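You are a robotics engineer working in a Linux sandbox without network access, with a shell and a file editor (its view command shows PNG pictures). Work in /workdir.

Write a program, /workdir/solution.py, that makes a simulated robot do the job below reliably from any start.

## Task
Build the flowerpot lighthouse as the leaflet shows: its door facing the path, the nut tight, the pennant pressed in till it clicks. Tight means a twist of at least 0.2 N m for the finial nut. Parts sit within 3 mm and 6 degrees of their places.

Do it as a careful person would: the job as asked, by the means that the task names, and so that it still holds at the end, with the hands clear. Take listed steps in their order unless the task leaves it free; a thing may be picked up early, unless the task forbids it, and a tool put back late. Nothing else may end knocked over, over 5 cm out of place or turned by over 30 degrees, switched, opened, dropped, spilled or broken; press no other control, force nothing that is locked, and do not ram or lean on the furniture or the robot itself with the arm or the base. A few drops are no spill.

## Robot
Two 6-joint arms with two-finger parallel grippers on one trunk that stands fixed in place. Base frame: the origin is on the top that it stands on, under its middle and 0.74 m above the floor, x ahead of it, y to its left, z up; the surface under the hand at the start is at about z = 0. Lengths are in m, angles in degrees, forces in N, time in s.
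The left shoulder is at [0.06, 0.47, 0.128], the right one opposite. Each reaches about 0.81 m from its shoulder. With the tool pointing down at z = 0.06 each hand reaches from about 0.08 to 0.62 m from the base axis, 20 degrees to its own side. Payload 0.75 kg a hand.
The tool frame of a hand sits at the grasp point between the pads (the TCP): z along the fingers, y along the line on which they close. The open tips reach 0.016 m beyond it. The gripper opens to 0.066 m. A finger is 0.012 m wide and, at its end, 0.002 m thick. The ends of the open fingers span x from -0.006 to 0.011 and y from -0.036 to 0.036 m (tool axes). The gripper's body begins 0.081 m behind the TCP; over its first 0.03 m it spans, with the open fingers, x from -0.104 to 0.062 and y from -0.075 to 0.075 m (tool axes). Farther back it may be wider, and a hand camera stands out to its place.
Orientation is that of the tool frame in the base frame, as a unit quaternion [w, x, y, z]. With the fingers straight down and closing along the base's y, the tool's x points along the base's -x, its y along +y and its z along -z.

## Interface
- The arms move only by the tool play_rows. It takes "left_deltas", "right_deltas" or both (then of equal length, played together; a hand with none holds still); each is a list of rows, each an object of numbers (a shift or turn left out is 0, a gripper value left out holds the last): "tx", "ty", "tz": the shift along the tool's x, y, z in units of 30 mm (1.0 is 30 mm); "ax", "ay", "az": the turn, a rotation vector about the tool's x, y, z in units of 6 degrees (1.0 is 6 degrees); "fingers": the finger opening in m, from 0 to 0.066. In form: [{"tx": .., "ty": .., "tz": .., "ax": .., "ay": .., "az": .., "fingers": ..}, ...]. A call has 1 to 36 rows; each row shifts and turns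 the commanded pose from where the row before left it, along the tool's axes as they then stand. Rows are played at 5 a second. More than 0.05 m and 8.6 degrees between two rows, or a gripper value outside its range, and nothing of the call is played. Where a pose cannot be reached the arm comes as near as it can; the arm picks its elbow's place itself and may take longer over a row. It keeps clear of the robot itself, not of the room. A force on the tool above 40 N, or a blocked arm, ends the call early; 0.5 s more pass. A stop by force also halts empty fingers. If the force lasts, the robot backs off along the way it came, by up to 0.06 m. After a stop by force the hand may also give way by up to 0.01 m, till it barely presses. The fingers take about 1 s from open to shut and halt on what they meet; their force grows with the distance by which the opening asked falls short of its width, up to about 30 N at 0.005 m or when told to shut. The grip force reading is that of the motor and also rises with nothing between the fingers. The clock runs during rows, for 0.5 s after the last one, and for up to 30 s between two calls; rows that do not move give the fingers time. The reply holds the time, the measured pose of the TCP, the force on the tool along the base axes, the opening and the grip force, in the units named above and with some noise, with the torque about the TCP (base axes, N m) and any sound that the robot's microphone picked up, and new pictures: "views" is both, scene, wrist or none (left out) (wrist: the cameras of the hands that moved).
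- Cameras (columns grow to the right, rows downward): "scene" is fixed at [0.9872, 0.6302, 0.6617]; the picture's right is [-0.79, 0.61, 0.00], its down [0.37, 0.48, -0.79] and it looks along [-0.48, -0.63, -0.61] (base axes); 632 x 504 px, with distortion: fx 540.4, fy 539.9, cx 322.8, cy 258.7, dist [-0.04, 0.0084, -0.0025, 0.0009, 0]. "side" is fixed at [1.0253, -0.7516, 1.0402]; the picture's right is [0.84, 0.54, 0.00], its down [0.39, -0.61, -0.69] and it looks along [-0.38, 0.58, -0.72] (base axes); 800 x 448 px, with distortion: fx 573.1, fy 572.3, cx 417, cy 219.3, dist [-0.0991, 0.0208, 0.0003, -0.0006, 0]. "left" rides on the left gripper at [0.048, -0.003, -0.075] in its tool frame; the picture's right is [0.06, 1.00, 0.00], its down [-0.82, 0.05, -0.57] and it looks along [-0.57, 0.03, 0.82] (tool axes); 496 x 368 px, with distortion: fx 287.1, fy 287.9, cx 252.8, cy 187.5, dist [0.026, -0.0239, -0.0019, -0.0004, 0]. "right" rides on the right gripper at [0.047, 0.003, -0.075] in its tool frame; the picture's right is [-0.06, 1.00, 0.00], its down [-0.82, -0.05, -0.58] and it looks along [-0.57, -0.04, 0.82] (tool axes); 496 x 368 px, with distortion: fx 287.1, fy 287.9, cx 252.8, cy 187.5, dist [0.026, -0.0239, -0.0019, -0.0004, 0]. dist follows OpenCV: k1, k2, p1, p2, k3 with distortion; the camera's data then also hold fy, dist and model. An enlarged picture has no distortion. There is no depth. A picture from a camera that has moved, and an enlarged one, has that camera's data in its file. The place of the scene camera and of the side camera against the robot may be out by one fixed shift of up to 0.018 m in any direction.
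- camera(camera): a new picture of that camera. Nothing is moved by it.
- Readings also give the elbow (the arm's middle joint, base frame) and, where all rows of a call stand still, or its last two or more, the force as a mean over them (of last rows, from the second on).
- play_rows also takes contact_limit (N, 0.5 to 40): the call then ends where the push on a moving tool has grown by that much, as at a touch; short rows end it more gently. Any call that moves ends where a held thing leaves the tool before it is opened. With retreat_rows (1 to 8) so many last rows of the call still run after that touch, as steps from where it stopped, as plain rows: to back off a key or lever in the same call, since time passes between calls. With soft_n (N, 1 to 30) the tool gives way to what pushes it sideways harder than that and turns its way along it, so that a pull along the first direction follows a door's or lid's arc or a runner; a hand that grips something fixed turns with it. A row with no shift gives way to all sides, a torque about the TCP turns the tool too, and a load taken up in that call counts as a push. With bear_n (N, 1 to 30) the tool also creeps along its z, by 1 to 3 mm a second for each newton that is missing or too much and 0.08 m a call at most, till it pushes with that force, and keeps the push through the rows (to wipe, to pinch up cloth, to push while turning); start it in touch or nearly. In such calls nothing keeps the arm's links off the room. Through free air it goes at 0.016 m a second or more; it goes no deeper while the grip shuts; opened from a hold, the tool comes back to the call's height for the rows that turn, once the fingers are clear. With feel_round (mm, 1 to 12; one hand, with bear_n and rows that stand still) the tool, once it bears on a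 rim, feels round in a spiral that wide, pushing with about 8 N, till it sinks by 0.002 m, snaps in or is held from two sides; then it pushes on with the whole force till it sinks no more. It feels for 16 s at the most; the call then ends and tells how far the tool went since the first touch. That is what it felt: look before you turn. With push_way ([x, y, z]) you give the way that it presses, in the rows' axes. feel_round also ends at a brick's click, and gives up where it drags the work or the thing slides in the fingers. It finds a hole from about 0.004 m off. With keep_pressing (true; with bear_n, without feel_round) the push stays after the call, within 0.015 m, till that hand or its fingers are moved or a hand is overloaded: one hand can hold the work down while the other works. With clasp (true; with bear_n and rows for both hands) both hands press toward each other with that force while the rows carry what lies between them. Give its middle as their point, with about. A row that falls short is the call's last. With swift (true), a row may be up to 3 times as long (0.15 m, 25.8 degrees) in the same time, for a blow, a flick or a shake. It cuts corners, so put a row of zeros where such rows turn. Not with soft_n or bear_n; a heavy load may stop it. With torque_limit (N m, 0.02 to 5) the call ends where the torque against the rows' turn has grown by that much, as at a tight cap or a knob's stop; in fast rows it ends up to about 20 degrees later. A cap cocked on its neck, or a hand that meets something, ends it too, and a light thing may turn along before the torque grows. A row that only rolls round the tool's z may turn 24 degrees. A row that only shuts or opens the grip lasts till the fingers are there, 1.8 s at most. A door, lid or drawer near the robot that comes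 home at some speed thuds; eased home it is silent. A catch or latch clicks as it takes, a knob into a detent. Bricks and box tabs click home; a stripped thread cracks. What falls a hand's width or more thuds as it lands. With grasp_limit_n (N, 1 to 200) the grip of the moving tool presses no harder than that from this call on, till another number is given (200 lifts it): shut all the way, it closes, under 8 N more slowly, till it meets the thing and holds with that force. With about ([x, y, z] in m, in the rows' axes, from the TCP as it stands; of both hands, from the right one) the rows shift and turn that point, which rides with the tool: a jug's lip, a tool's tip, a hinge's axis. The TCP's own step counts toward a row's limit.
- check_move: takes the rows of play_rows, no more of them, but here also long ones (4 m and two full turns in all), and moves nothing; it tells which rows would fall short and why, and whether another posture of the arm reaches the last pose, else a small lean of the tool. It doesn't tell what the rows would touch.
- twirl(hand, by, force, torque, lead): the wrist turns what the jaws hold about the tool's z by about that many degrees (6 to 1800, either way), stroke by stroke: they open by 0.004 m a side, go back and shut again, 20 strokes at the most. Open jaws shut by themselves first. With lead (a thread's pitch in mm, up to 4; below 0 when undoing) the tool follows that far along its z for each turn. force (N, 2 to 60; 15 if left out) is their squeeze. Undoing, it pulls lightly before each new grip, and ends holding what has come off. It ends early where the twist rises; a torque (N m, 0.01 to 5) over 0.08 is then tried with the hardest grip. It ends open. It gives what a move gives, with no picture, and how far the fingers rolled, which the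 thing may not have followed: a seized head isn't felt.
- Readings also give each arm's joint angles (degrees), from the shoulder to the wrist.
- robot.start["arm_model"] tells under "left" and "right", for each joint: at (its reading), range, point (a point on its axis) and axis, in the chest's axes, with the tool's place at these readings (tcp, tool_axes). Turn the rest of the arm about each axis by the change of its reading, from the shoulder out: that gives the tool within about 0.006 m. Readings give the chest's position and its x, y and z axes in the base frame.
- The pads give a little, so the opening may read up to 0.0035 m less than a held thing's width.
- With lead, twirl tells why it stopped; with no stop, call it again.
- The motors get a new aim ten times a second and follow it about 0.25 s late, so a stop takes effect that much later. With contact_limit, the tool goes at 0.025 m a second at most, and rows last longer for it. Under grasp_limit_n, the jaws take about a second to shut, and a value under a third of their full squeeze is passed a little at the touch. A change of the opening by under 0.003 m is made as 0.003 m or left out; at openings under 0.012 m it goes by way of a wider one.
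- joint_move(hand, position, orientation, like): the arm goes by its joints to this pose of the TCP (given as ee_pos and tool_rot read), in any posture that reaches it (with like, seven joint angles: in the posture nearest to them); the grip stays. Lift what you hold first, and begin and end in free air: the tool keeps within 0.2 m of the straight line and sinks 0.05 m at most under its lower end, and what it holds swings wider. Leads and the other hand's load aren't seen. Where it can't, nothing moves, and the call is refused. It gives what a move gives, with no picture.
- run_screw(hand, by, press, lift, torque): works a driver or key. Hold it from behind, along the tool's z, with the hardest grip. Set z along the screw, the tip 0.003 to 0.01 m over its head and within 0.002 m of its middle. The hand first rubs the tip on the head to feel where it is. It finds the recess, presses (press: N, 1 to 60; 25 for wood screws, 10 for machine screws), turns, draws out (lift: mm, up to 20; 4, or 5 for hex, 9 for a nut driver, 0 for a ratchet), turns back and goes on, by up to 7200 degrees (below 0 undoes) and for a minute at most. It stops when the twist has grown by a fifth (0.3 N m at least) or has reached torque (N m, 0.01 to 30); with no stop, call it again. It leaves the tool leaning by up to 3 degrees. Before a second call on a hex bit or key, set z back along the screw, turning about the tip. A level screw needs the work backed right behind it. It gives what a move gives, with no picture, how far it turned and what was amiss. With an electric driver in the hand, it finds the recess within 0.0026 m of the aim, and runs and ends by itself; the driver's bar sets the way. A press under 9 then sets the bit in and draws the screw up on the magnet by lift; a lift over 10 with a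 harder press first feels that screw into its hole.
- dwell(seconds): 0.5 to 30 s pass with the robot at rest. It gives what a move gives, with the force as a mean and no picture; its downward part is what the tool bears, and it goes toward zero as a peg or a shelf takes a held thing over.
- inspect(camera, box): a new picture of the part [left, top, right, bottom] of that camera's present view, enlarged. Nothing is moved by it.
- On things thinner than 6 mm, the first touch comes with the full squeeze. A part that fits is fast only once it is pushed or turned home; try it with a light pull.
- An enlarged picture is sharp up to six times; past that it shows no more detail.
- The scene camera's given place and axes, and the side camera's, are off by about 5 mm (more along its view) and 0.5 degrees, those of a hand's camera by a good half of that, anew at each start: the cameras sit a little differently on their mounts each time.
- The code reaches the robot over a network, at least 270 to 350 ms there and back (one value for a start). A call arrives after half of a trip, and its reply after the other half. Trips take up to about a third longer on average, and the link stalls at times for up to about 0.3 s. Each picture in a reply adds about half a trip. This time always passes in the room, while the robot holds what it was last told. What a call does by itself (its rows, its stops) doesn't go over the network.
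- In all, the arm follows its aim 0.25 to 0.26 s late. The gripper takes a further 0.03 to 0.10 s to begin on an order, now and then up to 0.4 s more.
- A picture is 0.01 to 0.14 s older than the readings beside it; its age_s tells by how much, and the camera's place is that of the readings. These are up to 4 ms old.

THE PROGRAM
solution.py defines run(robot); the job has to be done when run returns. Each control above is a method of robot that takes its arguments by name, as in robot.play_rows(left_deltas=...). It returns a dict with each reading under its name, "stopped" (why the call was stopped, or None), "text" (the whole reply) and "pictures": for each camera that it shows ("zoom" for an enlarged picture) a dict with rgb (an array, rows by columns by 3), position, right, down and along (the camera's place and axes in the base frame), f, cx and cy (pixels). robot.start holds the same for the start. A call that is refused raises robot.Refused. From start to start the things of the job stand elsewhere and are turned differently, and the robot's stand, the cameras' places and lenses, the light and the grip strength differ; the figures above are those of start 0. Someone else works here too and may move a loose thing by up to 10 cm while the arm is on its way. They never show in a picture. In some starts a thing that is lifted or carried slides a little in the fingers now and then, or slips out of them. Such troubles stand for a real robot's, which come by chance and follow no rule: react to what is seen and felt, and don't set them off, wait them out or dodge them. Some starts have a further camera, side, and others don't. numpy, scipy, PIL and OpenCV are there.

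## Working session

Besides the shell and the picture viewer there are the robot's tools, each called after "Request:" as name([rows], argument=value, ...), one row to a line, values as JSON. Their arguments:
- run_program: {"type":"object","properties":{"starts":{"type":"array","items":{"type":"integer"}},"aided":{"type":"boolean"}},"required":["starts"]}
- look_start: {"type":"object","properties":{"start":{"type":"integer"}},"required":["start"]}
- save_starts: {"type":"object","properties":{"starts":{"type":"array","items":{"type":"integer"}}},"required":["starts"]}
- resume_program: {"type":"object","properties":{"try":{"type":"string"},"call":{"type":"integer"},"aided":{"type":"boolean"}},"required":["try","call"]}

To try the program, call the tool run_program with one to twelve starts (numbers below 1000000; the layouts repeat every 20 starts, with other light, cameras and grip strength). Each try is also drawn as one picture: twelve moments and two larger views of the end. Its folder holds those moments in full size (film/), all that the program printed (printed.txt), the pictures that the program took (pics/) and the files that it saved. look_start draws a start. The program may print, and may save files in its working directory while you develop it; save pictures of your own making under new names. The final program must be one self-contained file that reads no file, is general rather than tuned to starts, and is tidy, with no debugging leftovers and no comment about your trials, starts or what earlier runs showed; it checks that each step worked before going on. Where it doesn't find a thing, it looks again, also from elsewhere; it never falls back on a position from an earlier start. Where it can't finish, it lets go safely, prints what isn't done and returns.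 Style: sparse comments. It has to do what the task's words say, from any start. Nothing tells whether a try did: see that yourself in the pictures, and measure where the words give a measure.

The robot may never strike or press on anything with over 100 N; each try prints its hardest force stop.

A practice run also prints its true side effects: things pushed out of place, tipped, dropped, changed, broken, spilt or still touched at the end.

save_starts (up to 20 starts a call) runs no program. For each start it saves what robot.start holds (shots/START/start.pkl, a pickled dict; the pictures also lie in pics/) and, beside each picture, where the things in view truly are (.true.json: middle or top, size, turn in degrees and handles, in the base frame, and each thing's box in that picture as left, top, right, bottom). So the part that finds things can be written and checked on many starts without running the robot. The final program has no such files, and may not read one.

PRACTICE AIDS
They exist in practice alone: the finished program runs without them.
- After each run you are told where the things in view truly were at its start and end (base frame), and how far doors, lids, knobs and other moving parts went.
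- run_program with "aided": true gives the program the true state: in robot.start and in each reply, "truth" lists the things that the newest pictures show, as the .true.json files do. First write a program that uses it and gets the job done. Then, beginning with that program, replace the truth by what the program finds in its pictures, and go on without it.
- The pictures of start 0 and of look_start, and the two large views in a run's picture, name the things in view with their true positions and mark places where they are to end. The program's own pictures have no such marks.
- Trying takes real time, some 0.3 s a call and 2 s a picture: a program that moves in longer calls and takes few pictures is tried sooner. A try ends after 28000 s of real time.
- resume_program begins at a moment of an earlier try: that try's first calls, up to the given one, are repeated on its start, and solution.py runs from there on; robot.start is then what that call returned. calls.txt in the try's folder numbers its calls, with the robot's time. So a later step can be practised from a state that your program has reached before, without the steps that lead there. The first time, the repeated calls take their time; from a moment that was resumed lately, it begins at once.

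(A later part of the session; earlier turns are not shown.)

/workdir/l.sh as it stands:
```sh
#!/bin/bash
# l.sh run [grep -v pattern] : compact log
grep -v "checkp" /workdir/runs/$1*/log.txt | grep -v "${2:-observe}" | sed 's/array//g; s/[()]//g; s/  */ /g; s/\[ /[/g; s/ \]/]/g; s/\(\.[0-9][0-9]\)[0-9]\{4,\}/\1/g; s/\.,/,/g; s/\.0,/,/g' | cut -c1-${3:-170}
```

Request:
run_program(starts=[5000,5001,5002,5003,5004,5005,5006,5007,5008,5009,5011,5019], aided=false)

```text
start 5000: the program ran to its end; ended at 1854 s after 855 calls; force stops 0; side effects: none; picture: runs/050_start5000/film.png
truly, at the start (base frame, m): lighthouse base middle [0.569, -0.017, 0.116], turned -70.0 degrees; large tower pot middle [0.428, -0.25, 0.04], turned 90.0 degrees; medium tower pot middle [0.531, -0.262, 0.036], turned 8.0 degrees; small tower pot middle [0.548, -0.362, 0.032], turned -71.0 degrees; wooden spacer middle [0.616, -0.378, 0.028], turned 159.0 degrees; wooden spacer middle [0.632, -0.295, 0.028], turned 141.0 degrees; gallery saucer middle [0.371, 0.213, 0.016], turned 2.0 degrees; lamp bead middle [0.32, 0.311, 0.011], turned -57.0 degrees; lantern tube middle [0.51, 0.137, 0.021], turned 67.0 degrees; lantern roof middle [0.441, 0.399, 0.015], turned 105.0 degrees; toy hut middle [0.624, 0.353, 0.029], turned 61.0 degrees; toy tree middle [0.559, 0.32, 0.04], turned 108.0 degrees; finial nut middle [0.655, 0.174, 0.017], turned -60.0 degrees; blue pennant middle [0.529, 0.393, 0.013], turned 47.0 degrees; leaflet middle [0.2, -0.083, 0.133], turned 98.0 degrees; ware board middle [0.5, 0.27, 0.012], turned 90.0 degrees
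truly, at the end (base frame, m): lighthouse base middle [0.438, 0.0, 0.116], turned -137.0 degrees; large tower pot middle [0.438, 0.0, 0.055], turned -137.0 degrees; medium tower pot middle [0.439, 0.0, 0.102], turned 102.0 degrees; small tower pot middle [0.439, 0.0, 0.149], turned 33.0 degrees; wooden spacer middle [0.438, 0.0, 0.105], turned -155.0 degrees; wooden spacer middle [0.438, 0.0, 0.148], turned 158.0 degrees; gallery saucer middle [0.438, 0.0, 0.179], turned 94.0 degrees; lamp bead middle [0.438, 0.0, 0.188], turned -2.0 degrees; lantern tube middle [0.438, -0.001, 0.193], turned 45.0 degrees; lantern roof middle [0.439, 0.0, 0.213], turned -75.0 degrees; toy hut middle [0.377, -0.039, 0.044], turned 42.0 degrees; toy tree middle [0.477, 0.061, 0.043], turned 73.0 degrees; finial nut middle [0.438, 0.0, 0.236], turned -59.0 degrees; blue pennant middle [0.429, -0.008, 0.262], turned -137.0 degrees; tea towel middle [0.317, 0.554, 0.018], its own corners [[0.324, 0.54, 0.001], [0.37, 0.646, 0.005], [0.362, 0.639, 0.014], [0.209, 0.478, 0.001]], 30% lying open; ware board middle [0.503, -0.305, 0.005], turned 90.0 degrees
cpu 246.75699937399997

start 5001: the program ran to its end; ended at 1783 s after 811 calls; force stops 0; side effects: none; picture: runs/050_start5001/film.png
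truly, at the start (base frame, m): lighthouse base middle [0.525, -0.007, 0.116], turned -57.0 degrees; large tower pot middle [0.435, -0.274, 0.04], turned 127.0 degrees; medium tower pot middle [0.458, -0.401, 0.036], turned -43.0 degrees; small tower pot middle [0.627, -0.3, 0.032], turned -77.0 degrees; wooden spacer middle [0.56, -0.397, 0.028], turned 104.0 degrees; wooden spacer middle [0.553, -0.243, 0.028], turned 75.0 degrees; gallery saucer middle [0.404, 0.279, 0.016], turned -108.0 degrees; lamp bead middle [0.344, 0.389, 0.011], turned 81.0 degrees; lantern tube middle [0.528, 0.194, 0.025], turned -41.0 degrees; lantern roof middle [0.485, 0.266, 0.019], turned -65.0 degrees; toy hut middle [0.614, 0.199, 0.029], turned -87.0 degrees; toy tree middle [0.543, 0.384, 0.04], turned 112.0 degrees; finial nut middle [0.463, 0.379, 0.022], turned 162.0 degrees; blue pennant middle [0.621, 0.33, 0.013], turned 160.0 degrees; leaflet middle [0.187, -0.047, 0.133], turned 94.0 degrees; ware board middle [0.5, 0.27, 0.012], turned 90.0 degrees
truly, at the end (base frame, m): lighthouse base middle [0.433, 0.013, 0.116], turned -138.0 degrees; large tower pot middle [0.433, 0.012, 0.055], turned -140.0 degrees; medium tower pot middle [0.434, 0.013, 0.102], turned 111.0 degrees; small tower pot middle [0.434, 0.013, 0.149], turned -41.0 degrees; wooden spacer middle [0.433, 0.013, 0.105], turned -111.0 degrees; wooden spacer middle [0.434, 0.012, 0.148], turned 177.0 degrees; gallery saucer middle [0.434, 0.013, 0.179], turned 92.0 degrees; lamp bead middle [0.433, 0.013, 0.188], turned -13.0 degrees; lantern tube middle [0.433, 0.014, 0.193], turned -145.0 degrees; lantern roof middle [0.434, 0.013, 0.213], turned 142.0 degrees; toy hut middle [0.373, -0.026, 0.044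], turned -138.0 degrees; toy tree middle [0.473, 0.073, 0.043], turned 73.0 degrees; finial nut middle [0.433, 0.013, 0.236], turned -109.0 degrees; blue pennant middle [0.425, 0.005, 0.262], turned -137.0 degrees; tea towel middle [0.317, 0.554, 0.018], its own corners [[0.324, 0.54, 0.001], [0.37, 0.646, 0.005], [0.362, 0.639, 0.014], [0.209, 0.478, 0.001]], 30% lying open; ware board middle [0.501, -0.297, 0.005], turned 91.0 degrees
the hut is not between the fingers
the hut is not where it should be
cpu 275.545696568

start 5002: the program ran to its end; ended at 1984 s after 915 calls; force stops 0; side effects: none; picture: runs/050_start5002/film.png
truly, at the start (base frame, m): lighthouse base middle [0.547, 0.014, 0.116], turned 5.0 degrees; large tower pot middle [0.496, -0.204, 0.04], turned 82.0 degrees; medium tower pot middle [0.477, -0.336, 0.036], turned 105.0 degrees; small tower pot middle [0.58, -0.367, 0.032], turned 25.0 degrees; wooden spacer middle [0.725, -0.323, 0.009], turned -95.0 degrees; wooden spacer middle [0.574, -0.284, 0.028], turned 175.0 degrees; gallery saucer middle [0.402, 0.394, 0.014], turned 115.0 degrees; lamp bead middle [0.431, 0.285, 0.02], turned -76.0 degrees; lantern tube middle [0.494, 0.132, 0.021], turned -70.0 degrees; lantern roof middle [0.503, 0.297, 0.019], turned 96.0 degrees; toy hut middle [0.662, 0.16, 0.029], turned 125.0 degrees; toy tree middle [0.582, 0.392, 0.04], turned -158.0 degrees; finial nut middle [0.555, 0.166, 0.022], turned 148.0 degrees; blue pennant middle [0.605, 0.241, 0.013], turned -4.0 degrees; leaflet middle [0.258, 0.001, 0.133], turned 91.0 degrees; ware board middle [0.544, 0.272, 0.012], turned 93.0 degrees
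truly, at the end (base frame, m): lighthouse base middle [0.487, 0.015, 0.116], turned 20.0 degrees; large tower pot middle [0.487, 0.015, 0.055], turned 19.0 degrees; medium tower pot middle [0.487, 0.016, 0.102], turned -141.0 degrees; small tower pot middle [0.487, 0.016, 0.149], turned 128.0 degrees; wooden spacer middle [0.487, 0.016, 0.105], turned 131.0 degrees; wooden spacer middle [0.487, 0.016, 0.148], turned -79.0 degrees; gallery saucer middle [0.487, 0.015, 0.179], turned -61.0 degrees; lamp bead middle [0.488, 0.016, 0.188], turned 130.0 degrees; lantern tube middle [0.487, 0.015, 0.193], turned -75.0 degrees; lantern roof middle [0.487, 0.015, 0.213], turned -46.0 degrees; toy hut middle [0.558, 0.028, 0.044], turned 20.0 degrees; toy tree middle [0.428, -0.025, 0.043], turned 58.0 degrees; finial nut middle [0.487, 0.015, 0.236], turned 178.0 degrees; blue pennant middle [0.498, 0.02, 0.262], turned 23.0 degrees; tea towel middle [0.367, 0.554, 0.018], its own corners [[0.374, 0.54, 0.001], [0.42, 0.646, 0.005], [0.412, 0.639, 0.014], [0.259, 0.478, 0.001]], 30% lying open; ware board middle [0.544, 0.272, 0.012], turned 93.0 degrees
the nut is not where it should be
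cpu 280.583592741

start 5003: the program ran to its end; ended at 651 s after 182 calls; force stops 0; side effects: none; picture: runs/050_start5003/film.png
truly, at the start (base frame, m): lighthouse base middle [0.543, -0.099, 0.116], turned -62.0 degrees; large tower pot middle [0.425, -0.315, 0.04], turned 90.0 degrees; medium tower pot middle [0.538, -0.282, 0.036], turned -1.0 degrees; small tower pot middle [0.543, -0.497, 0.031], turned 104.0 degrees; wooden spacer middle [0.618, -0.513, 0.009], turned 2.0 degrees; wooden spacer middle [0.6, -0.31, 0.028], turned -152.0 degrees; gallery saucer middle [0.341, 0.191, 0.012], turned -76.0 degrees; lamp bead middle [0.401, 0.096, 0.02], turned 67.0 degrees; lantern tube middle [0.606, 0.301, 0.022], turned -2.0 degrees; lantern roof middle [0.425, 0.179, 0.019], turned -55.0 degrees; toy hut middle [0.675, 0.109, 0.016], turned -173.0 degrees; toy tree middle [0.46, 0.072, 0.04], turned 166.0 degrees; finial nut middle [0.629, 0.205, 0.022], turned -160.0 degrees; blue pennant middle [0.537, 0.307, 0.005], turned 43.0 degrees; ware board middle [0.498, 0.172, 0.012], turned 89.0 degrees; leaflet middle [0.186, -0.093, 0.133], turned 96.0 degrees
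truly, at the end (base frame, m): lighthouse base middle [0.424, -0.039, 0.116], turned -2.0 degrees; large tower pot middle [0.425, -0.315, 0.04], turned 90.0 degrees; medium tower pot middle [0.538, -0.282, 0.036], turned -1.0 degrees; small tower pot middle [0.543, -0.497, 0.031], turned 104.0 degrees; wooden spacer middle [0.618, -0.513, 0.009], turned 2.0 degrees; wooden spacer middle [0.6, -0.31, 0.028], turned -152.0 degrees; gallery saucer middle [0.341, 0.191, 0.012], turned -76.0 degrees; lamp bead middle [0.401, 0.096, 0.02], turned 67.0 degrees; lantern tube middle [0.606, 0.301, 0.022], turned -2.0 degrees; lantern roof middle [0.425, 0.179, 0.019], turned -55.0 degrees; toy hut middle [0.318, 0.085, 0.016], turned 0.0 degrees; toy tree middle [0.353, -0.054, 0.043], turned 150.0 degrees; finial nut middle [0.629, 0.205, 0.022], turned -160.0 degrees; blue pennant middle [0.537, 0.307, 0.005], turned 43.0 degrees; ware board middle [0.498, 0.172, 0.012], turned 89.0 degrees; leaflet middle [0.186, -0.093, 0.133], turned 96.0 degrees
no hand can take the hut
no hand can take the hut
no hand can take the hut
no hand can take the hut
no hand can take the hut
no hand can take the hut
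dev limit: troubles
 of the above exception, another exception occurred:

Traceback (most recent call last):
  File "solution.py", line 2445, in run
    try: dev_main(PX[0])
         ~~~~~~~~^^^^^^^
  File "solution.py", line 2485, in dev_main
    limited(); real_run(robot)
               ~~~~~~~~^^^^^^^
  File "solution.py", line 2342, in run
    builder.recover()
    ~~~~~~~~~~~~~~~^^
  File "solution.py", line 2478, in r
    if picks['t']>LIMIT['troubles']: raise RuntimeError('dev limit: troubles')
                                     ^^^^^^^^^^^^^^^^^^^^^^^^^^^^^^^^^^^^^^^^^
RuntimeError: dev limit: troubles

cpu 489.270273106

start 5004: the program ran to its end; ended at 1866 s after 847 calls; force stops 0; side effects: none; picture: runs/050_start5004/film.png
truly, at the start (base frame, m): lighthouse base middle [0.553, -0.099, 0.116], turned 168.0 degrees; large tower pot middle [0.423, -0.32, 0.04], turned 87.0 degrees; medium tower pot middle [0.533, -0.288, 0.036], turned -165.0 degrees; small tower pot middle [0.633, -0.472, 0.032], turned 118.0 degrees; wooden spacer middle [0.609, -0.322, 0.028], turned -162.0 degrees; wooden spacer middle [0.517, -0.446, 0.028], turned -162.0 degrees; gallery saucer middle [0.362, 0.178, 0.016], turned 158.0 degrees; lamp bead middle [0.345, 0.282, 0.011], turned 87.0 degrees; lantern tube middle [0.604, 0.034, 0.021], turned -116.0 degrees; lantern roof middle [0.54, 0.164, 0.019], turned -160.0 degrees; toy hut middle [0.603, 0.303, 0.025], turned -134.0 degrees; toy tree middle [0.608, 0.128, 0.04], turned -25.0 degrees; finial nut middle [0.472, 0.288, 0.022], turned -12.0 degrees; blue pennant middle [0.474, 0.203, 0.013], turned 85.0 degrees; leaflet middle [0.188, -0.051, 0.133], turned 88.0 degrees; ware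 board middle [0.496, 0.176, 0.012], turned 85.0 degrees
truly, at the end (base frame, m): lighthouse base middle [0.435, -0.024, 0.116], turned 168.0 degrees; large tower pot middle [0.436, -0.024, 0.055], turned 167.0 degrees; medium tower pot middle [0.435, -0.024, 0.102], turned -65.0 degrees; small tower pot middle [0.436, -0.024, 0.149], turned 151.0 degrees; wooden spacer middle [0.435, -0.024, 0.105], turned 144.0 degrees; wooden spacer middle [0.435, -0.024, 0.148], turned 93.0 degrees; gallery saucer middle [0.436, -0.024, 0.179], turned -1.0 degrees; lamp bead middle [0.436, -0.024, 0.188], turned -14.0 degrees; lantern tube middle [0.436, -0.025, 0.193], turned -144.0 degrees; lantern roof middle [0.436, -0.025, 0.213], turned 81.0 degrees; toy hut middle [0.368, 0.003, 0.044], turned 168.0 degrees; toy tree middle [0.507, -0.022, 0.043], turned -80.0 degrees; finial nut middle [0.435, -0.024, 0.236], turned 49.0 degrees; blue pennant middle [0.424, -0.022, 0.262], turned 168.0 degrees; tea towel middle [0.317, 0.454, 0.018], its own corners [[0.324, 0.44, 0.001], [0.37, 0.546, 0.005], [0.362, 0.539, 0.014], [0.209, 0.378, 0.001]], 30% lying open; ware board middle [0.498, -0.389, 0.005], turned 92.0 degrees
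the right arm stopped: stopped in row 10 (right hand): the held thing left the tool; the commanded pose is now the measured one
cpu 265.151703839

start 5005: the program ran to its end; ended at 1724 s after 876 calls; force stops 0; side effects: none; picture: runs/050_start5005/film.png
truly, at the start (base frame, m): lighthouse base middle [0.51, 0.0, 0.116], turned 90.0 degrees; large tower pot middle [0.459, -0.175, 0.04], turned 113.0 degrees; medium tower pot middle [0.473, -0.376, 0.036], turned -50.0 degrees; small tower pot middle [0.644, -0.289, 0.031], turned -107.0 degrees; wooden spacer middle [0.619, -0.391, 0.028], turned 176.0 degrees; wooden spacer middle [0.558, -0.38, 0.028], turned 9.0 degrees; gallery saucer middle [0.372, 0.292, 0.016], turned -106.0 degrees; lamp bead middle [0.365, 0.379, 0.02], turned 104.0 degrees; lantern tube middle [0.541, 0.206, 0.025], turned 30.0 degrees; lantern roof middle [0.653, 0.27, 0.014], turned 55.0 degrees; toy hut middle [0.607, 0.36, 0.029], turned 37.0 degrees; toy tree middle [0.518, 0.326, 0.04], turned -48.0 degrees; finial nut middle [0.435, 0.419, 0.012], turned 173.0 degrees; blue pennant middle [0.453, 0.142, 0.01], turned 6.0 degrees; leaflet middle [0.215, -0.042, 0.133], turned 85.0 degrees; ware board middle [0.5, 0.27, 0.012], turned 90.0 degrees
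truly, at the end (base frame, m): lighthouse base middle [0.454, 0.045, 0.116], turned -157.0 degrees; large tower pot middle [0.455, 0.045, 0.055], turned -163.0 degrees; medium tower pot middle [0.469, -0.376, 0.036], turned -44.0 degrees; small tower pot middle [0.644, -0.289, 0.031], turned -107.0 degrees; wooden spacer middle [0.455, 0.045, 0.105], turned -57.0 degrees; wooden spacer middle [0.559, -0.38, 0.028], turned 9.0 degrees; gallery saucer middle [0.372, 0.292, 0.016], turned -106.0 degrees; lamp bead middle [0.365, 0.379, 0.02], turned 104.0 degrees; lantern tube middle [0.541, 0.206, 0.025], turned 30.0 degrees; lantern roof middle [0.653, 0.27, 0.014], turned 55.0 degrees; toy hut middle [0.385, 0.028, 0.044], turned 23.0 degrees; toy tree middle [0.512, 0.089, 0.043], turned 170.0 degrees; finial nut middle [0.435, 0.419, 0.012], turned 173.0 degrees; blue pennant middle [0.438, 0.138, 0.01], turned -15.0 degrees; tea towel middle [0.317, 0.554, 0.018], its own corners [[0.324, 0.54, 0.001], [0.37, 0.646, 0.005], [0.362, 0.639, 0.014], [0.209, 0.478, 0.001]], 30% lying open; ware board middle [0.497, -0.279, 0.005], turned 85.0 degrees
the medium does not go in
the medium does not go in
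the medium does not go in
the medium does not go in
the medium does not go in
dev limit: picks
 of the above exception, another exception occurred:

Traceback (most recent call last):
  File "solution.py", line 2445, in run
    try: dev_main(PX[0])
         ~~~~~~~~^^^^^^^
  File "solution.py", line 2485, in dev_main
    limited(); real_run(robot)
               ~~~~~~~~^^^^^^^
  File "solution.py", line 2342, in run
    builder.recover()
    ~~~~~~~~~~~~~~~^^
  File "solution.py", line 2478, in r
    if picks['t']>LIMIT['troubles']: raise RuntimeError('dev limit: troubles')
                                     ^^^^^^^^^^^^^^^^^^^^^^^^^^^^^^^^^^^^^^^^^
RuntimeError: dev limit: troubles

cpu 197.391905502

start 5006: the program ran to its end; ended at 2221 s after 1085 calls; force stops 0; side effects: none; picture: runs/050_start5006/film.png
truly, at the start (base frame, m): lighthouse base middle [0.552, -0.008, 0.116], turned 18.0 degrees; large tower pot middle [0.423, -0.211, 0.04], turned 87.0 degrees; medium tower pot middle [0.454, -0.348, 0.036], turned 74.0 degrees; small tower pot middle [0.638, -0.373, 0.03], turned -116.0 degrees; wooden spacer middle [0.578, -0.22, 0.028], turned 61.0 degrees; wooden spacer middle [0.515, -0.185, 0.028], turned -9.0 degrees; gallery saucer middle [0.345, 0.364, 0.012], turned -100.0 degrees; lamp bead middle [0.33, 0.268, 0.011], turned 31.0 degrees; lantern tube middle [0.645, 0.31, 0.025], turned 153.0 degrees; lantern roof middle [0.486, 0.173, 0.015], turned -109.0 degrees; toy hut middle [0.638, 0.227, 0.029], turned 173.0 degrees; toy tree middle [0.431, 0.319, 0.04], turned 164.0 degrees; finial nut middle [0.58, 0.21, 0.022], turned 110.0 degrees; blue pennant middle [0.604, 0.409, 0.013], turned 83.0 degrees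; leaflet middle [0.216, -0.002, 0.133], turned 86.0 degrees; ware board middle [0.509, 0.304, 0.012], turned 94.0 degrees
truly, at the end (base frame, m): lighthouse base middle [0.408, 0.017, 0.116], turned 70.0 degrees; large tower pot middle [0.408, 0.017, 0.055], turned 68.0 degrees; medium tower pot middle [0.408, 0.017, 0.102], turned -159.0 degrees; small tower pot middle [0.409, 0.017, 0.149], turned -105.0 degrees; wooden spacer middle [0.408, 0.017, 0.105], turned 82.0 degrees; wooden spacer middle [0.408, 0.016, 0.148], turned -90.0 degrees; gallery saucer middle [0.409, 0.017, 0.179], turned -56.0 degrees; lamp bead middle [0.408, 0.017, 0.188], turned 115.0 degrees; lantern tube middle [0.408, 0.016, 0.193], turned 78.0 degrees; lantern roof middle [0.408, 0.016, 0.213], turned -121.0 degrees; toy hut middle [0.443, 0.079, 0.044], turned 70.0 degrees; toy tree middle [0.401, -0.055, 0.043], turned 51.0 degrees; finial nut middle [0.408, 0.017, 0.236], turned 53.0 degrees; blue pennant middle [0.412, 0.028, 0.262], turned 69.0 degrees; tea towel middle [0.317, 0.554, 0.018], its own corners [[0.324, 0.54, 0.001], [0.37, 0.646, 0.005], [0.362, 0.639, 0.014], [0.209, 0.478, 0.001]], 30% lying open; ware board middle [0.509, 0.304, 0.012], turned 94.0 degrees
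the large does not go in
cpu 342.571147817

start 5007: the program ran to its end; ended at 1955 s after 900 calls; force stops 0; side effects: none; picture: runs/050_start5007/film.png
truly, at the start (base frame, m): lighthouse base middle [0.477, -0.095, 0.116], turned 91.0 degrees; large tower pot middle [0.463, -0.284, 0.04], turned -180.0 degrees; medium tower pot middle [0.477, -0.437, 0.036], turned 163.0 degrees; small tower pot middle [0.582, -0.271, 0.032], turned 144.0 degrees; wooden spacer middle [0.569, -0.483, 0.028], turned 43.0 degrees; wooden spacer middle [0.55, -0.427, 0.028], turned -82.0 degrees; gallery saucer middle [0.392, 0.118, 0.016], turned -173.0 degrees; lamp bead middle [0.369, 0.275, 0.02], turned -163.0 degrees; lantern tube middle [0.643, 0.157, 0.022], turned 22.0 degrees; lantern roof middle [0.625, 0.039, 0.01], turned 102.0 degrees; toy hut middle [0.652, 0.231, 0.02], turned -170.0 degrees; toy tree middle [0.433, 0.186, 0.021], turned -130.0 degrees; finial nut middle [0.43, 0.329, 0.011], turned 6.0 degrees; blue pennant middle [0.584, 0.244, 0.013], turned -13.0 degrees; leaflet middle [0.212, -0.126, 0.133], turned 94.0 degrees; ware board middle [0.492, 0.18, 0.012], turned 93.0 degrees
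truly, at the end (base frame, m): lighthouse base middle [0.421, -0.024, 0.116], turned 173.0 degrees; large tower pot middle [0.421, -0.024, 0.055], turned 172.0 degrees; medium tower pot middle [0.422, -0.024, 0.102], turned -48.0 degrees; small tower pot middle [0.421, -0.025, 0.149], turned 174.0 degrees; wooden spacer middle [0.422, -0.024, 0.148], turned 81.0 degrees; wooden spacer middle [0.422, -0.024, 0.105], turned -28.0 degrees; gallery saucer middle [0.422, -0.025, 0.179], turned -98.0 degrees; lamp bead middle [0.422, -0.024, 0.188], turned 41.0 degrees; lantern tube middle [0.422, -0.024, 0.193], turned -35.0 degrees; lantern roof middle [0.422, -0.025, 0.213], turned 73.0 degrees; toy hut middle [0.352, -0.004, 0.044], turned 173.0 degrees; toy tree middle [0.493, -0.015, 0.043], turned 127.0 degrees; finial nut middle [0.421, -0.024, 0.236], turned -107.0 degrees; blue pennant middle [0.41, -0.023, 0.262], turned 174.0 degrees; tea towel middle [0.317, 0.454, 0.018], its own corners [[0.324, 0.44, 0.001], [0.37, 0.546, 0.005], [0.362, 0.539, 0.014], [0.209, 0.378, 0.001]], 30% lying open; ware board middle [0.507, -0.374, 0.005], turned 89.0 degrees
the base is not where it should be
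cpu 280.490239991

start 5008: the program ran to its end; ended at 2116 s after 969 calls; force stops 0; side effects: none; picture: runs/050_start5008/film.png
truly, at the start (base frame, m): lighthouse base middle [0.487, -0.095, 0.116], turned 86.0 degrees; large tower pot middle [0.438, -0.27, 0.04], turned 168.0 degrees; medium tower pot middle [0.464, -0.505, 0.033], turned -166.0 degrees; small tower pot middle [0.584, -0.321, 0.032], turned -126.0 degrees; wooden spacer middle [0.613, -0.395, 0.028], turned -120.0 degrees; wooden spacer middle [0.668, -0.266, 0.009], turned 104.0 degrees; gallery saucer middle [0.361, 0.257, 0.015], turned -75.0 degrees; lamp bead middle [0.385, 0.165, 0.02], turned -143.0 degrees; lantern tube middle [0.566, 0.054, 0.025], turned 124.0 degrees; lantern roof middle [0.616, 0.273, 0.019], turned -75.0 degrees; toy hut middle [0.441, 0.12, 0.029], turned -160.0 degrees; toy tree middle [0.639, 0.038, 0.031], turned -54.0 degrees; finial nut middle [0.615, 0.119, 0.022], turned 143.0 degrees; blue pennant middle [0.452, 0.225, 0.013], turned -110.0 degrees; leaflet middle [0.219, -0.006, 0.133], turned 90.0 degrees; ware board middle [0.503, 0.174, 0.012], turned 88.0 degrees
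truly, at the end (base frame, m): lighthouse base middle [0.446, -0.049, 0.116], turned 176.0 degrees; large tower pot middle [0.446, -0.049, 0.055], turned 173.0 degrees; medium tower pot middle [0.446, -0.049, 0.102], turned -17.0 degrees; small tower pot middle [0.446, -0.05, 0.149], turned 143.0 degrees; wooden spacer middle [0.446, -0.049, 0.105], turned -173.0 degrees; wooden spacer middle [0.446, -0.049, 0.148], turned -31.0 degrees; gallery saucer middle [0.446, -0.05, 0.179], turned -111.0 degrees; lamp bead middle [0.446, -0.049, 0.188], turned -73.0 degrees; lantern tube middle [0.445, -0.05, 0.193], turned 125.0 degrees; lantern roof middle [0.446, -0.05, 0.213], turned -62.0 degrees; toy hut middle [0.376, -0.032, 0.044], turned 176.0 degrees; toy tree middle [0.518, -0.036, 0.043], turned -83.0 degrees; finial nut middle [0.446, -0.049, 0.235], turned 146.0 degrees; blue pennant middle [0.435, -0.049, 0.262], turned 178.0 degrees; tea towel middle [0.317, 0.454, 0.018], its own corners [[0.324, 0.44, 0.001], [0.37, 0.546, 0.005], [0.362, 0.539, 0.014], [0.209, 0.378, 0.001]], 30% lying open; ware board middle [0.51, -0.364, 0.005], turned 94.0 degrees
the right arm stopped: stopped in row 6 (right hand): the held thing left the tool; the commanded pose is now the measured one
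the right arm stopped: stopped in row 6 (right hand): the held thing left the tool; the commanded pose is now the measured one
cpu 352.47981008200003

start 5009: the program ran to its end; ended at 1754 s after 808 calls; force stops 0; side effects: none; picture: runs/050_start5009/film.png
truly, at the start (base frame, m): lighthouse base middle [0.528, -0.109, 0.116], turned 96.0 degrees; large tower pot middle [0.437, -0.315, 0.04], turned 86.0 degrees; medium tower pot middle [0.475, -0.474, 0.036], turned -49.0 degrees; small tower pot middle [0.621, -0.441, 0.032], turned -137.0 degrees; wooden spacer middle [0.477, -0.39, 0.028], turned -28.0 degrees; wooden spacer middle [0.647, -0.279, 0.028], turned 91.0 degrees; gallery saucer middle [0.385, 0.103, 0.016], turned 88.0 degrees; lamp bead middle [0.379, 0.269, 0.02], turned -156.0 degrees; lantern tube middle [0.657, 0.069, 0.021], turned -132.0 degrees; lantern roof middle [0.559, 0.105, 0.019], turned -4.0 degrees; toy hut middle [0.599, 0.228, 0.029], turned -86.0 degrees; toy tree middle [0.514, 0.296, 0.031], turned 159.0 degrees; finial nut middle [0.444, 0.287, 0.022], turned -60.0 degrees; blue pennant middle [0.483, 0.065, 0.013], turned 104.0 degrees; leaflet middle [0.181, -0.089, 0.133], turned 88.0 degrees; ware board middle [0.5, 0.17, 0.012], turned 90.0 degrees
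truly, at the end (base frame, m): lighthouse base middle [0.414, -0.056, 0.116], turned 167.0 degrees; large tower pot middle [0.414, -0.057, 0.055], turned 166.0 degrees; medium tower pot middle [0.414, -0.057, 0.102], turned -22.0 degrees; small tower pot middle [0.414, -0.057, 0.149], turned -106.0 degrees; wooden spacer middle [0.413, -0.057, 0.105], turned 143.0 degrees; wooden spacer middle [0.414, -0.056, 0.148], turned 94.0 degrees; gallery saucer middle [0.414, -0.057, 0.179], turned 163.0 degrees; lamp bead middle [0.414, -0.057, 0.188], turned 63.0 degrees; lantern tube middle [0.414, -0.056, 0.193], turned -152.0 degrees; lantern roof middle [0.414, -0.057, 0.213], turned -50.0 degrees; toy hut middle [0.347, -0.029, 0.044], turned 167.0 degrees; toy tree middle [0.486, -0.054, 0.043], turned 99.0 degrees; finial nut middle [0.414, -0.056, 0.236], turned 45.0 degrees; blue pennant middle [0.402, -0.054, 0.262], turned 166.0 degrees; tea towel middle [0.317, 0.454, 0.018], its own corners [[0.324, 0.44, 0.001], [0.37, 0.546, 0.005], [0.362, 0.539, 0.014], [0.209, 0.378, 0.001]], 30% lying open; ware board middle [0.508, -0.375, 0.005], turned 86.0 degrees
cpu 244.591187373

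start 5011: the program ran to its end; ended at 1874 s after 828 calls; force stops 0; side effects: none; picture: runs/050_start5011/film.png
truly, at the start (base frame, m): lighthouse base middle [0.472, -0.104, 0.116], turned 90.0 degrees; large tower pot middle [0.43, -0.315, 0.04], turned -44.0 degrees; medium tower pot middle [0.489, -0.473, 0.036], turned -87.0 degrees; small tower pot middle [0.617, -0.327, 0.032], turned -43.0 degrees; wooden spacer middle [0.534, -0.376, 0.028], turned -120.0 degrees; wooden spacer middle [0.602, -0.479, 0.028], turned -154.0 degrees; gallery saucer middle [0.376, 0.151, 0.016], turned 5.0 degrees; lamp bead middle [0.385, 0.244, 0.02], turned 131.0 degrees; lantern tube middle [0.425, 0.036, 0.021], turned -168.0 degrees; lantern roof middle [0.582, 0.285, 0.019], turned 96.0 degrees; toy hut middle [0.549, 0.029, 0.024], turned -76.0 degrees; toy tree middle [0.538, 0.213, 0.04], turned 98.0 degrees; finial nut middle [0.432, 0.303, 0.017], turned 70.0 degrees; blue pennant middle [0.48, 0.049, 0.01], turned -51.0 degrees; ware board middle [0.5, 0.17, 0.012], turned 90.0 degrees; tea towel middle [0.317, 0.454, 0.018], its own corners [[0.324, 0.44, 0.001], [0.37, 0.546, 0.005], [0.362, 0.539, 0.014], [0.209, 0.378, 0.001]], 30% lying open
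truly, at the end (base frame, m): lighthouse base middle [0.388, -0.114, 0.116], turned 67.0 degrees; large tower pot middle [0.389, -0.114, 0.055], turned 68.0 degrees; medium tower pot middle [0.388, -0.114, 0.102], turned -57.0 degrees; small tower pot middle [0.388, -0.114, 0.149], turned -35.0 degrees; wooden spacer middle [0.389, -0.114, 0.105], turned -98.0 degrees; wooden spacer middle [0.388, -0.114, 0.148], turned -128.0 degrees; gallery saucer middle [0.388, -0.114, 0.179], turned 66.0 degrees; lamp bead middle [0.388, -0.114, 0.188], turned -159.0 degrees; lantern tube middle [0.388, -0.113, 0.193], turned 170.0 degrees; lantern roof middle [0.388, -0.114, 0.213], turned 108.0 degrees; toy hut middle [0.427, -0.054, 0.044], turned -112.0 degrees; toy tree middle [0.378, -0.186, 0.043], turned 79.0 degrees; finial nut middle [0.388, -0.114, 0.236], turned -41.0 degrees; blue pennant middle [0.392, -0.103, 0.262], turned 69.0 degrees; tea towel middle [0.317, 0.454, 0.018], its own corners [[0.324, 0.44, 0.001], [0.37, 0.546, 0.005], [0.362, 0.539, 0.014], [0.209, 0.378, 0.001]], 30% lying open; ware board middle [0.488, -0.388, 0.005], turned 91.0 degrees
cpu 313.38555351300005

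start 5019: the program ran to its end; ended at 1989 s after 914 calls; force stops 0; side effects: none; picture: runs/050_start5019/film.png
truly, at the start (base frame, m): lighthouse base middle [0.578, -0.087, 0.116], turned 144.0 degrees; large tower pot middle [0.479, -0.32, 0.04], turned 95.0 degrees; medium tower pot middle [0.488, -0.434, 0.036], turned 95.0 degrees; small tower pot middle [0.625, -0.48, 0.032], turned -114.0 degrees; wooden spacer middle [0.641, -0.392, 0.028], turned -31.0 degrees; wooden spacer middle [0.562, -0.409, 0.028], turned -172.0 degrees; gallery saucer middle [0.465, 0.095, 0.016], turned 90.0 degrees; lamp bead middle [0.442, 0.178, 0.02], turned 49.0 degrees; lantern tube middle [0.55, 0.095, 0.025], turned 90.0 degrees; lantern roof middle [0.574, 0.176, 0.019], turned -99.0 degrees; toy hut middle [0.684, 0.074, 0.029], turned -89.0 degrees; toy tree middle [0.664, 0.241, 0.04], turned 80.0 degrees; finial nut middle [0.586, 0.304, 0.017], turned 1.0 degrees; blue pennant middle [0.502, 0.177, 0.013], turned 61.0 degrees; leaflet middle [0.171, 0.83, 0.133], turned 90.0 degrees; leaflet middle [0.281, 0.0, 0.133], turned 89.0 degrees
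truly, at the end (base frame, m): lighthouse base middle [0.497, -0.028, 0.116], turned 176.0 degrees; large tower pot middle [0.497, -0.027, 0.055], turned 175.0 degrees; medium tower pot middle [0.498, -0.028, 0.102], turned -9.0 degrees; small tower pot middle [0.498, -0.028, 0.149], turned 180.0 degrees; wooden spacer middle [0.497, -0.028, 0.105], turned 8.0 degrees; wooden spacer middle [0.498, -0.028, 0.148], turned -55.0 degrees; gallery saucer middle [0.497, -0.029, 0.179], turned 113.0 degrees; lamp bead middle [0.497, -0.028, 0.188], turned 53.0 degrees; lantern tube middle [0.497, -0.029, 0.193], turned 97.0 degrees; lantern roof middle [0.497, -0.028, 0.213], turned -77.0 degrees; toy hut middle [0.427, -0.011, 0.044], turned 176.0 degrees; toy tree middle [0.568, -0.014, 0.043], turned 27.0 degrees; finial nut middle [0.497, -0.028, 0.236], turned -80.0 degrees; blue pennant middle [0.486, -0.027, 0.262], turned 177.0 degrees; tea towel middle [0.367, 0.454, 0.018], its own corners [[0.374, 0.44, 0.001], [0.42, 0.546, 0.005], [0.412, 0.539, 0.014], [0.259, 0.378, 0.001]], 30% lying open; ware board middle [0.558, -0.368, 0.005], turned 95.0 degrees
cpu 312.298860209
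```

```bash
cd /workdir; ./l.sh 050_start5003 'search\|learn\|fingers\|File\|\^\^' 170 | grep -a '^\[' | awk '/DONE tree/{p=1} p' | head -42; echo =====; ./l.sh 050_start5005 'search\|learn\|fingers\|File\|\^\^' 150 | grep -a '^\[' | awk '/DONE spacer/{p=1} p' | head -50
```

```text
[116 316s] DONE tree [-0.1 -0.1 -0.3] 0.54 -100.19
[118 316s] PLAN hut left 6.0 lean 132 0 18.0 170 180 [334.5 90. 16.]
[122 340s] observe1 left {'hut': 0.79} moved [0.6 -1.7 1.3 -0.2 0.6 -0.4]
[126 350s] at grasp [0. 0.1 1. 0.1 -0. -0.2] [-0.7 0.5 0.5]
[127 352s] shut 49.8 49.0 [-1.4 1.2 -0.1] 16.3
[132 366s] observe1 left {'hut': 0.78} moved [-0.2 -1.1 -0.3 0.1 -1.1 -0.1]
[139 380s] observe1 left {'hut': 0.81, 'base': 0.86} moved [1. -1. 0.6 -0.1 0.2 -0.3]
[139 380s] left at [-160.8 131.9 -7.3] 88.90
[139 380s] slack
[139 380s] slack
[139 380s] slack
[142 418s] observe1 left {'hut': 0.82} moved [-0. 0.2 -1.3 0.1 -0.2 0.1]
[142 418s] TROUBLE no hand can take the hut ['persist', 'mount', 'move']
[147 428s] slack
[147 428s] slack
[147 428s] slack
[150 464s] observe1 left {'hut': 0.82} moved [0.3 -0.3 -0.7 -0.1 -0.2 0.1]
[150 464s] TROUBLE no hand can take the hut ['persist', 'mount', 'move']
[155 474s] slack
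[155 474s] slack
[155 474s] slack
[158 510s] observe1 left {'hut': 0.82} moved [-0.2 -0.2 -0.5 0.1 -0. 0.1]
[158 510s] TROUBLE no hand can take the hut ['persist', 'mount', 'move']
[163 520s] slack
[163 520s] slack
[163 520s] slack
[166 556s] observe1 left {'hut': 0.83} moved [-0.1 0.3 -0.6 0. -0.1 0.]
[166 556s] TROUBLE no hand can take the hut ['persist', 'mount', 'move']
[171 566s] slack
[171 566s] slack
[171 566s] slack
[174 603s] observe1 left {'hut': 0.83} moved [0. -0. -0.3 0.1 -0.1 0.1]
[174 603s] TROUBLE no hand can take the hut ['persist', 'mount', 'move']
[179 613s] slack
[179 613s] slack
[179 613s] slack
[182 649s] observe1 left {'hut': 0.83} moved [-0.3 0.1 -0.5 0. -0. -0.]
[182 649s] TROUBLE no hand can take the hut ['persist', 'mount', 'move']
[182 649s] Traceback most recent call last:
[182 649s] Traceback most recent call last:
=====
[203 469s] DONE spacer [0. 0.7 -0.4] 0.10 -69.83
[205 469s] PLAN medium right 0.8 lean 47 0 46.0 260 230 [451.3 9.1 75.]
[209 481s] observe1 right {'medium': 0.85} moved [0.3 -0.5 0.1 0.3 0.1 -0.2]
[211 488s] at grasp [-0.4 0.8 0.1 -0.2 0.2 0.] [1.4 0.4 -2.]
[212 490s] shut 52.1 49.0 [1.1 0.8 0.2] 13.6
[217 503s] observe1 right {'medium': 0.76, 'base': 0.72} moved [0.4 -0.8 1.6 -0.1 0.3 0.]
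[217 503s] seen [0.9 0.8 66.4] 0.25 [1.1 1.1 0.6]
[223 513s] observe1 right {'medium': 0.72, 'base': 0.84} moved [1.9 -1.4 1.9 -0.1 0. 0.3]
[223 513s] seen [-1.6 1.1 6.1] 0.04 [1.1 1.4 -0.3]
[227 519s] observe1 right {'medium': 0.69, 'base': 0.85} moved [1.4 -1.2 1.6 -0.1 0. 0.2]
[227 519s] seen [-0.8 1.2 6.4] 0.31 [0.6 0. -1.5]
[236 533s] observe1 right {'medium': 0.69, 'base': 0.84} moved [0.4 -0.6 0.5 -0.1 0.1 0.]
[236 533s] seen [-0.8 1.9 5.] 0.23 [3.5 -0.4 0.4]
[245 547s] observe1 right {'medium': 0.67, 'base': 0.85} moved [0.8 -0.8 1.3 0. 0.2 -0.]
[245 547s] seen [-0.7 0.2 6.9] 0.25 [1.8 1.7 1.6]
[248 552s] observe1 right {'medium': 0.65, 'base': 0.85} moved [0.7 -0.8 1.3 -0.1 -0. 0.]
[248 552s] seen [-2.3 -0.2 7.7] 0.58 [0.2 -0.9 8.3]
[258 569s] observe1 right {'medium': 0.65, 'base': 0.85} moved [0.8 -0.8 0.7 -0.1 0.1 0.1]
[258 569s] seen [-1.1 0.1 8.5] 0.16 [0.6 -0.4 4.8]
[267 584s] observe1 right {'medium': 0.64, 'base': 0.86} moved [0.4 -0.6 0.8 0. 0. 0.]
[267 584s] seen [-0.9 0.7 9.1] 0.50 [1.7 -0.2 10.3]
[276 600s] observe1 right {'medium': 0.62, 'base': 0.86} moved [0.4 -0.6 1. -0.1 0.1 0.1]
[276 600s] seen [-1. 1. 9.9] 1.42 [1.8 1.5 10.8]
[285 615s] observe1 right {'medium': 0.63, 'base': 0.86} moved [0.4 -0.3 0. -0. 0. 0.]
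[285 615s] seen [-0.4 0.8 10.1] 0.50 [2.3 0.3 12.4]
[288 620s] observe1 right {'medium': 0.56, 'base': 0.86} moved [-0.1 0.2 -0. 0. -0.2 0.]
[288 620s] seen [-0.6 0. 9.1] 2.97 [0.2 -0.8 18.7]
[298 638s] observe1 right {'medium': 0.71, 'base': 0.86} moved [-0.4 0.4 -0. 0.2 0.4 0.3]
[298 638s] seen [1.1 -0.7 9.9] 0.43 [1. 2.3 12.]
[307 653s] observe1 right {'medium': 0.69, 'base': 0.86} moved [-0.2 0.3 -0.5 0.1 0.4 0.2]
[307 653s] seen [0.6 0.1 9.6] 1.07 [-2.2 2.6 12.3]
[316 668s] observe1 right {'medium': 0.7, 'base': 0.86} moved [-0.2 0.6 0.2 0.1 0.3 -0.5]
[316 668s] seen [-0.3 1.1 9.5] 0.52 [-1.9 2.9 11.2]
[316 668s] TROUBLE the medium does not go in ['persist', 'mount', 'move', 'insert']
[324 689s] observe1 right {'medium': 0.84} moved [-0.3 -0.5 -0.6 0.8 0.1 -0.3]
[333 710s] PLAN medium right 0.8 lean 47 0 46.0 260 230 [451.4 8.8 75.]
[337 719s] observe1 right {'medium': 0.83} moved [0.4 -0.7 0.3 0.4 0.1 -0.3]
[340 726s] at grasp [0.4 0.4 0.2 0.1 -0.3 0.2] [0.4 0.7 0.2]
[341 729s] shut 52.1 49.0 [0.9 0.4 -0.4] 13.5
[346 743s] observe1 right {'medium': 0.75, 'base': 0.73} moved [0.2 -0.2 1.1 0. 0.3 -0.2]
[346 743s] seen [4.5 -1.9 70.1] 0.72 [0.6 1. 0.5]
[356 761s] observe3 right {'medium': 0.71, 'base': 0.77} moved [2.2 -1.8 1.9 -0.3 0.1 0.4]
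[356 761s] seen [-1.9 4.3 0.9] 0.76 [-0.6 0.3 -0.7]
[360 768s] observe1 right {'medium': 0.69, 'base': 0.77} moved [1.4 -1.4 2. -0.1 0.1 0.2]
[360 768s] seen [-0.8 1.3 5.6] 0.40 [0.5 0.7 -0.1]
[364 773s] observe1 right {'medium': 0.67, 'base': 0.77} moved [0.8 -0.9 1. -0.1 0.1 0.1]
[364 773s] seen [-0.7 1.3 6.9] 0.50 [1. 1.4 0.6]
[373 787s] observe1 right {'medium': 0.66, 'base': 0.78} moved [0.7 -1.3 1.3 -0.1 0.2 -0.]
[373 787s] seen [0.7 1.9 7.5] 1.24 [-1.4 -0.7 1.1]
[382 802s] observe1 right {'medium': 0.64, 'base': 0.79} moved [1.1 -0.8 1.2 -0.1 0.1 0.1]
```

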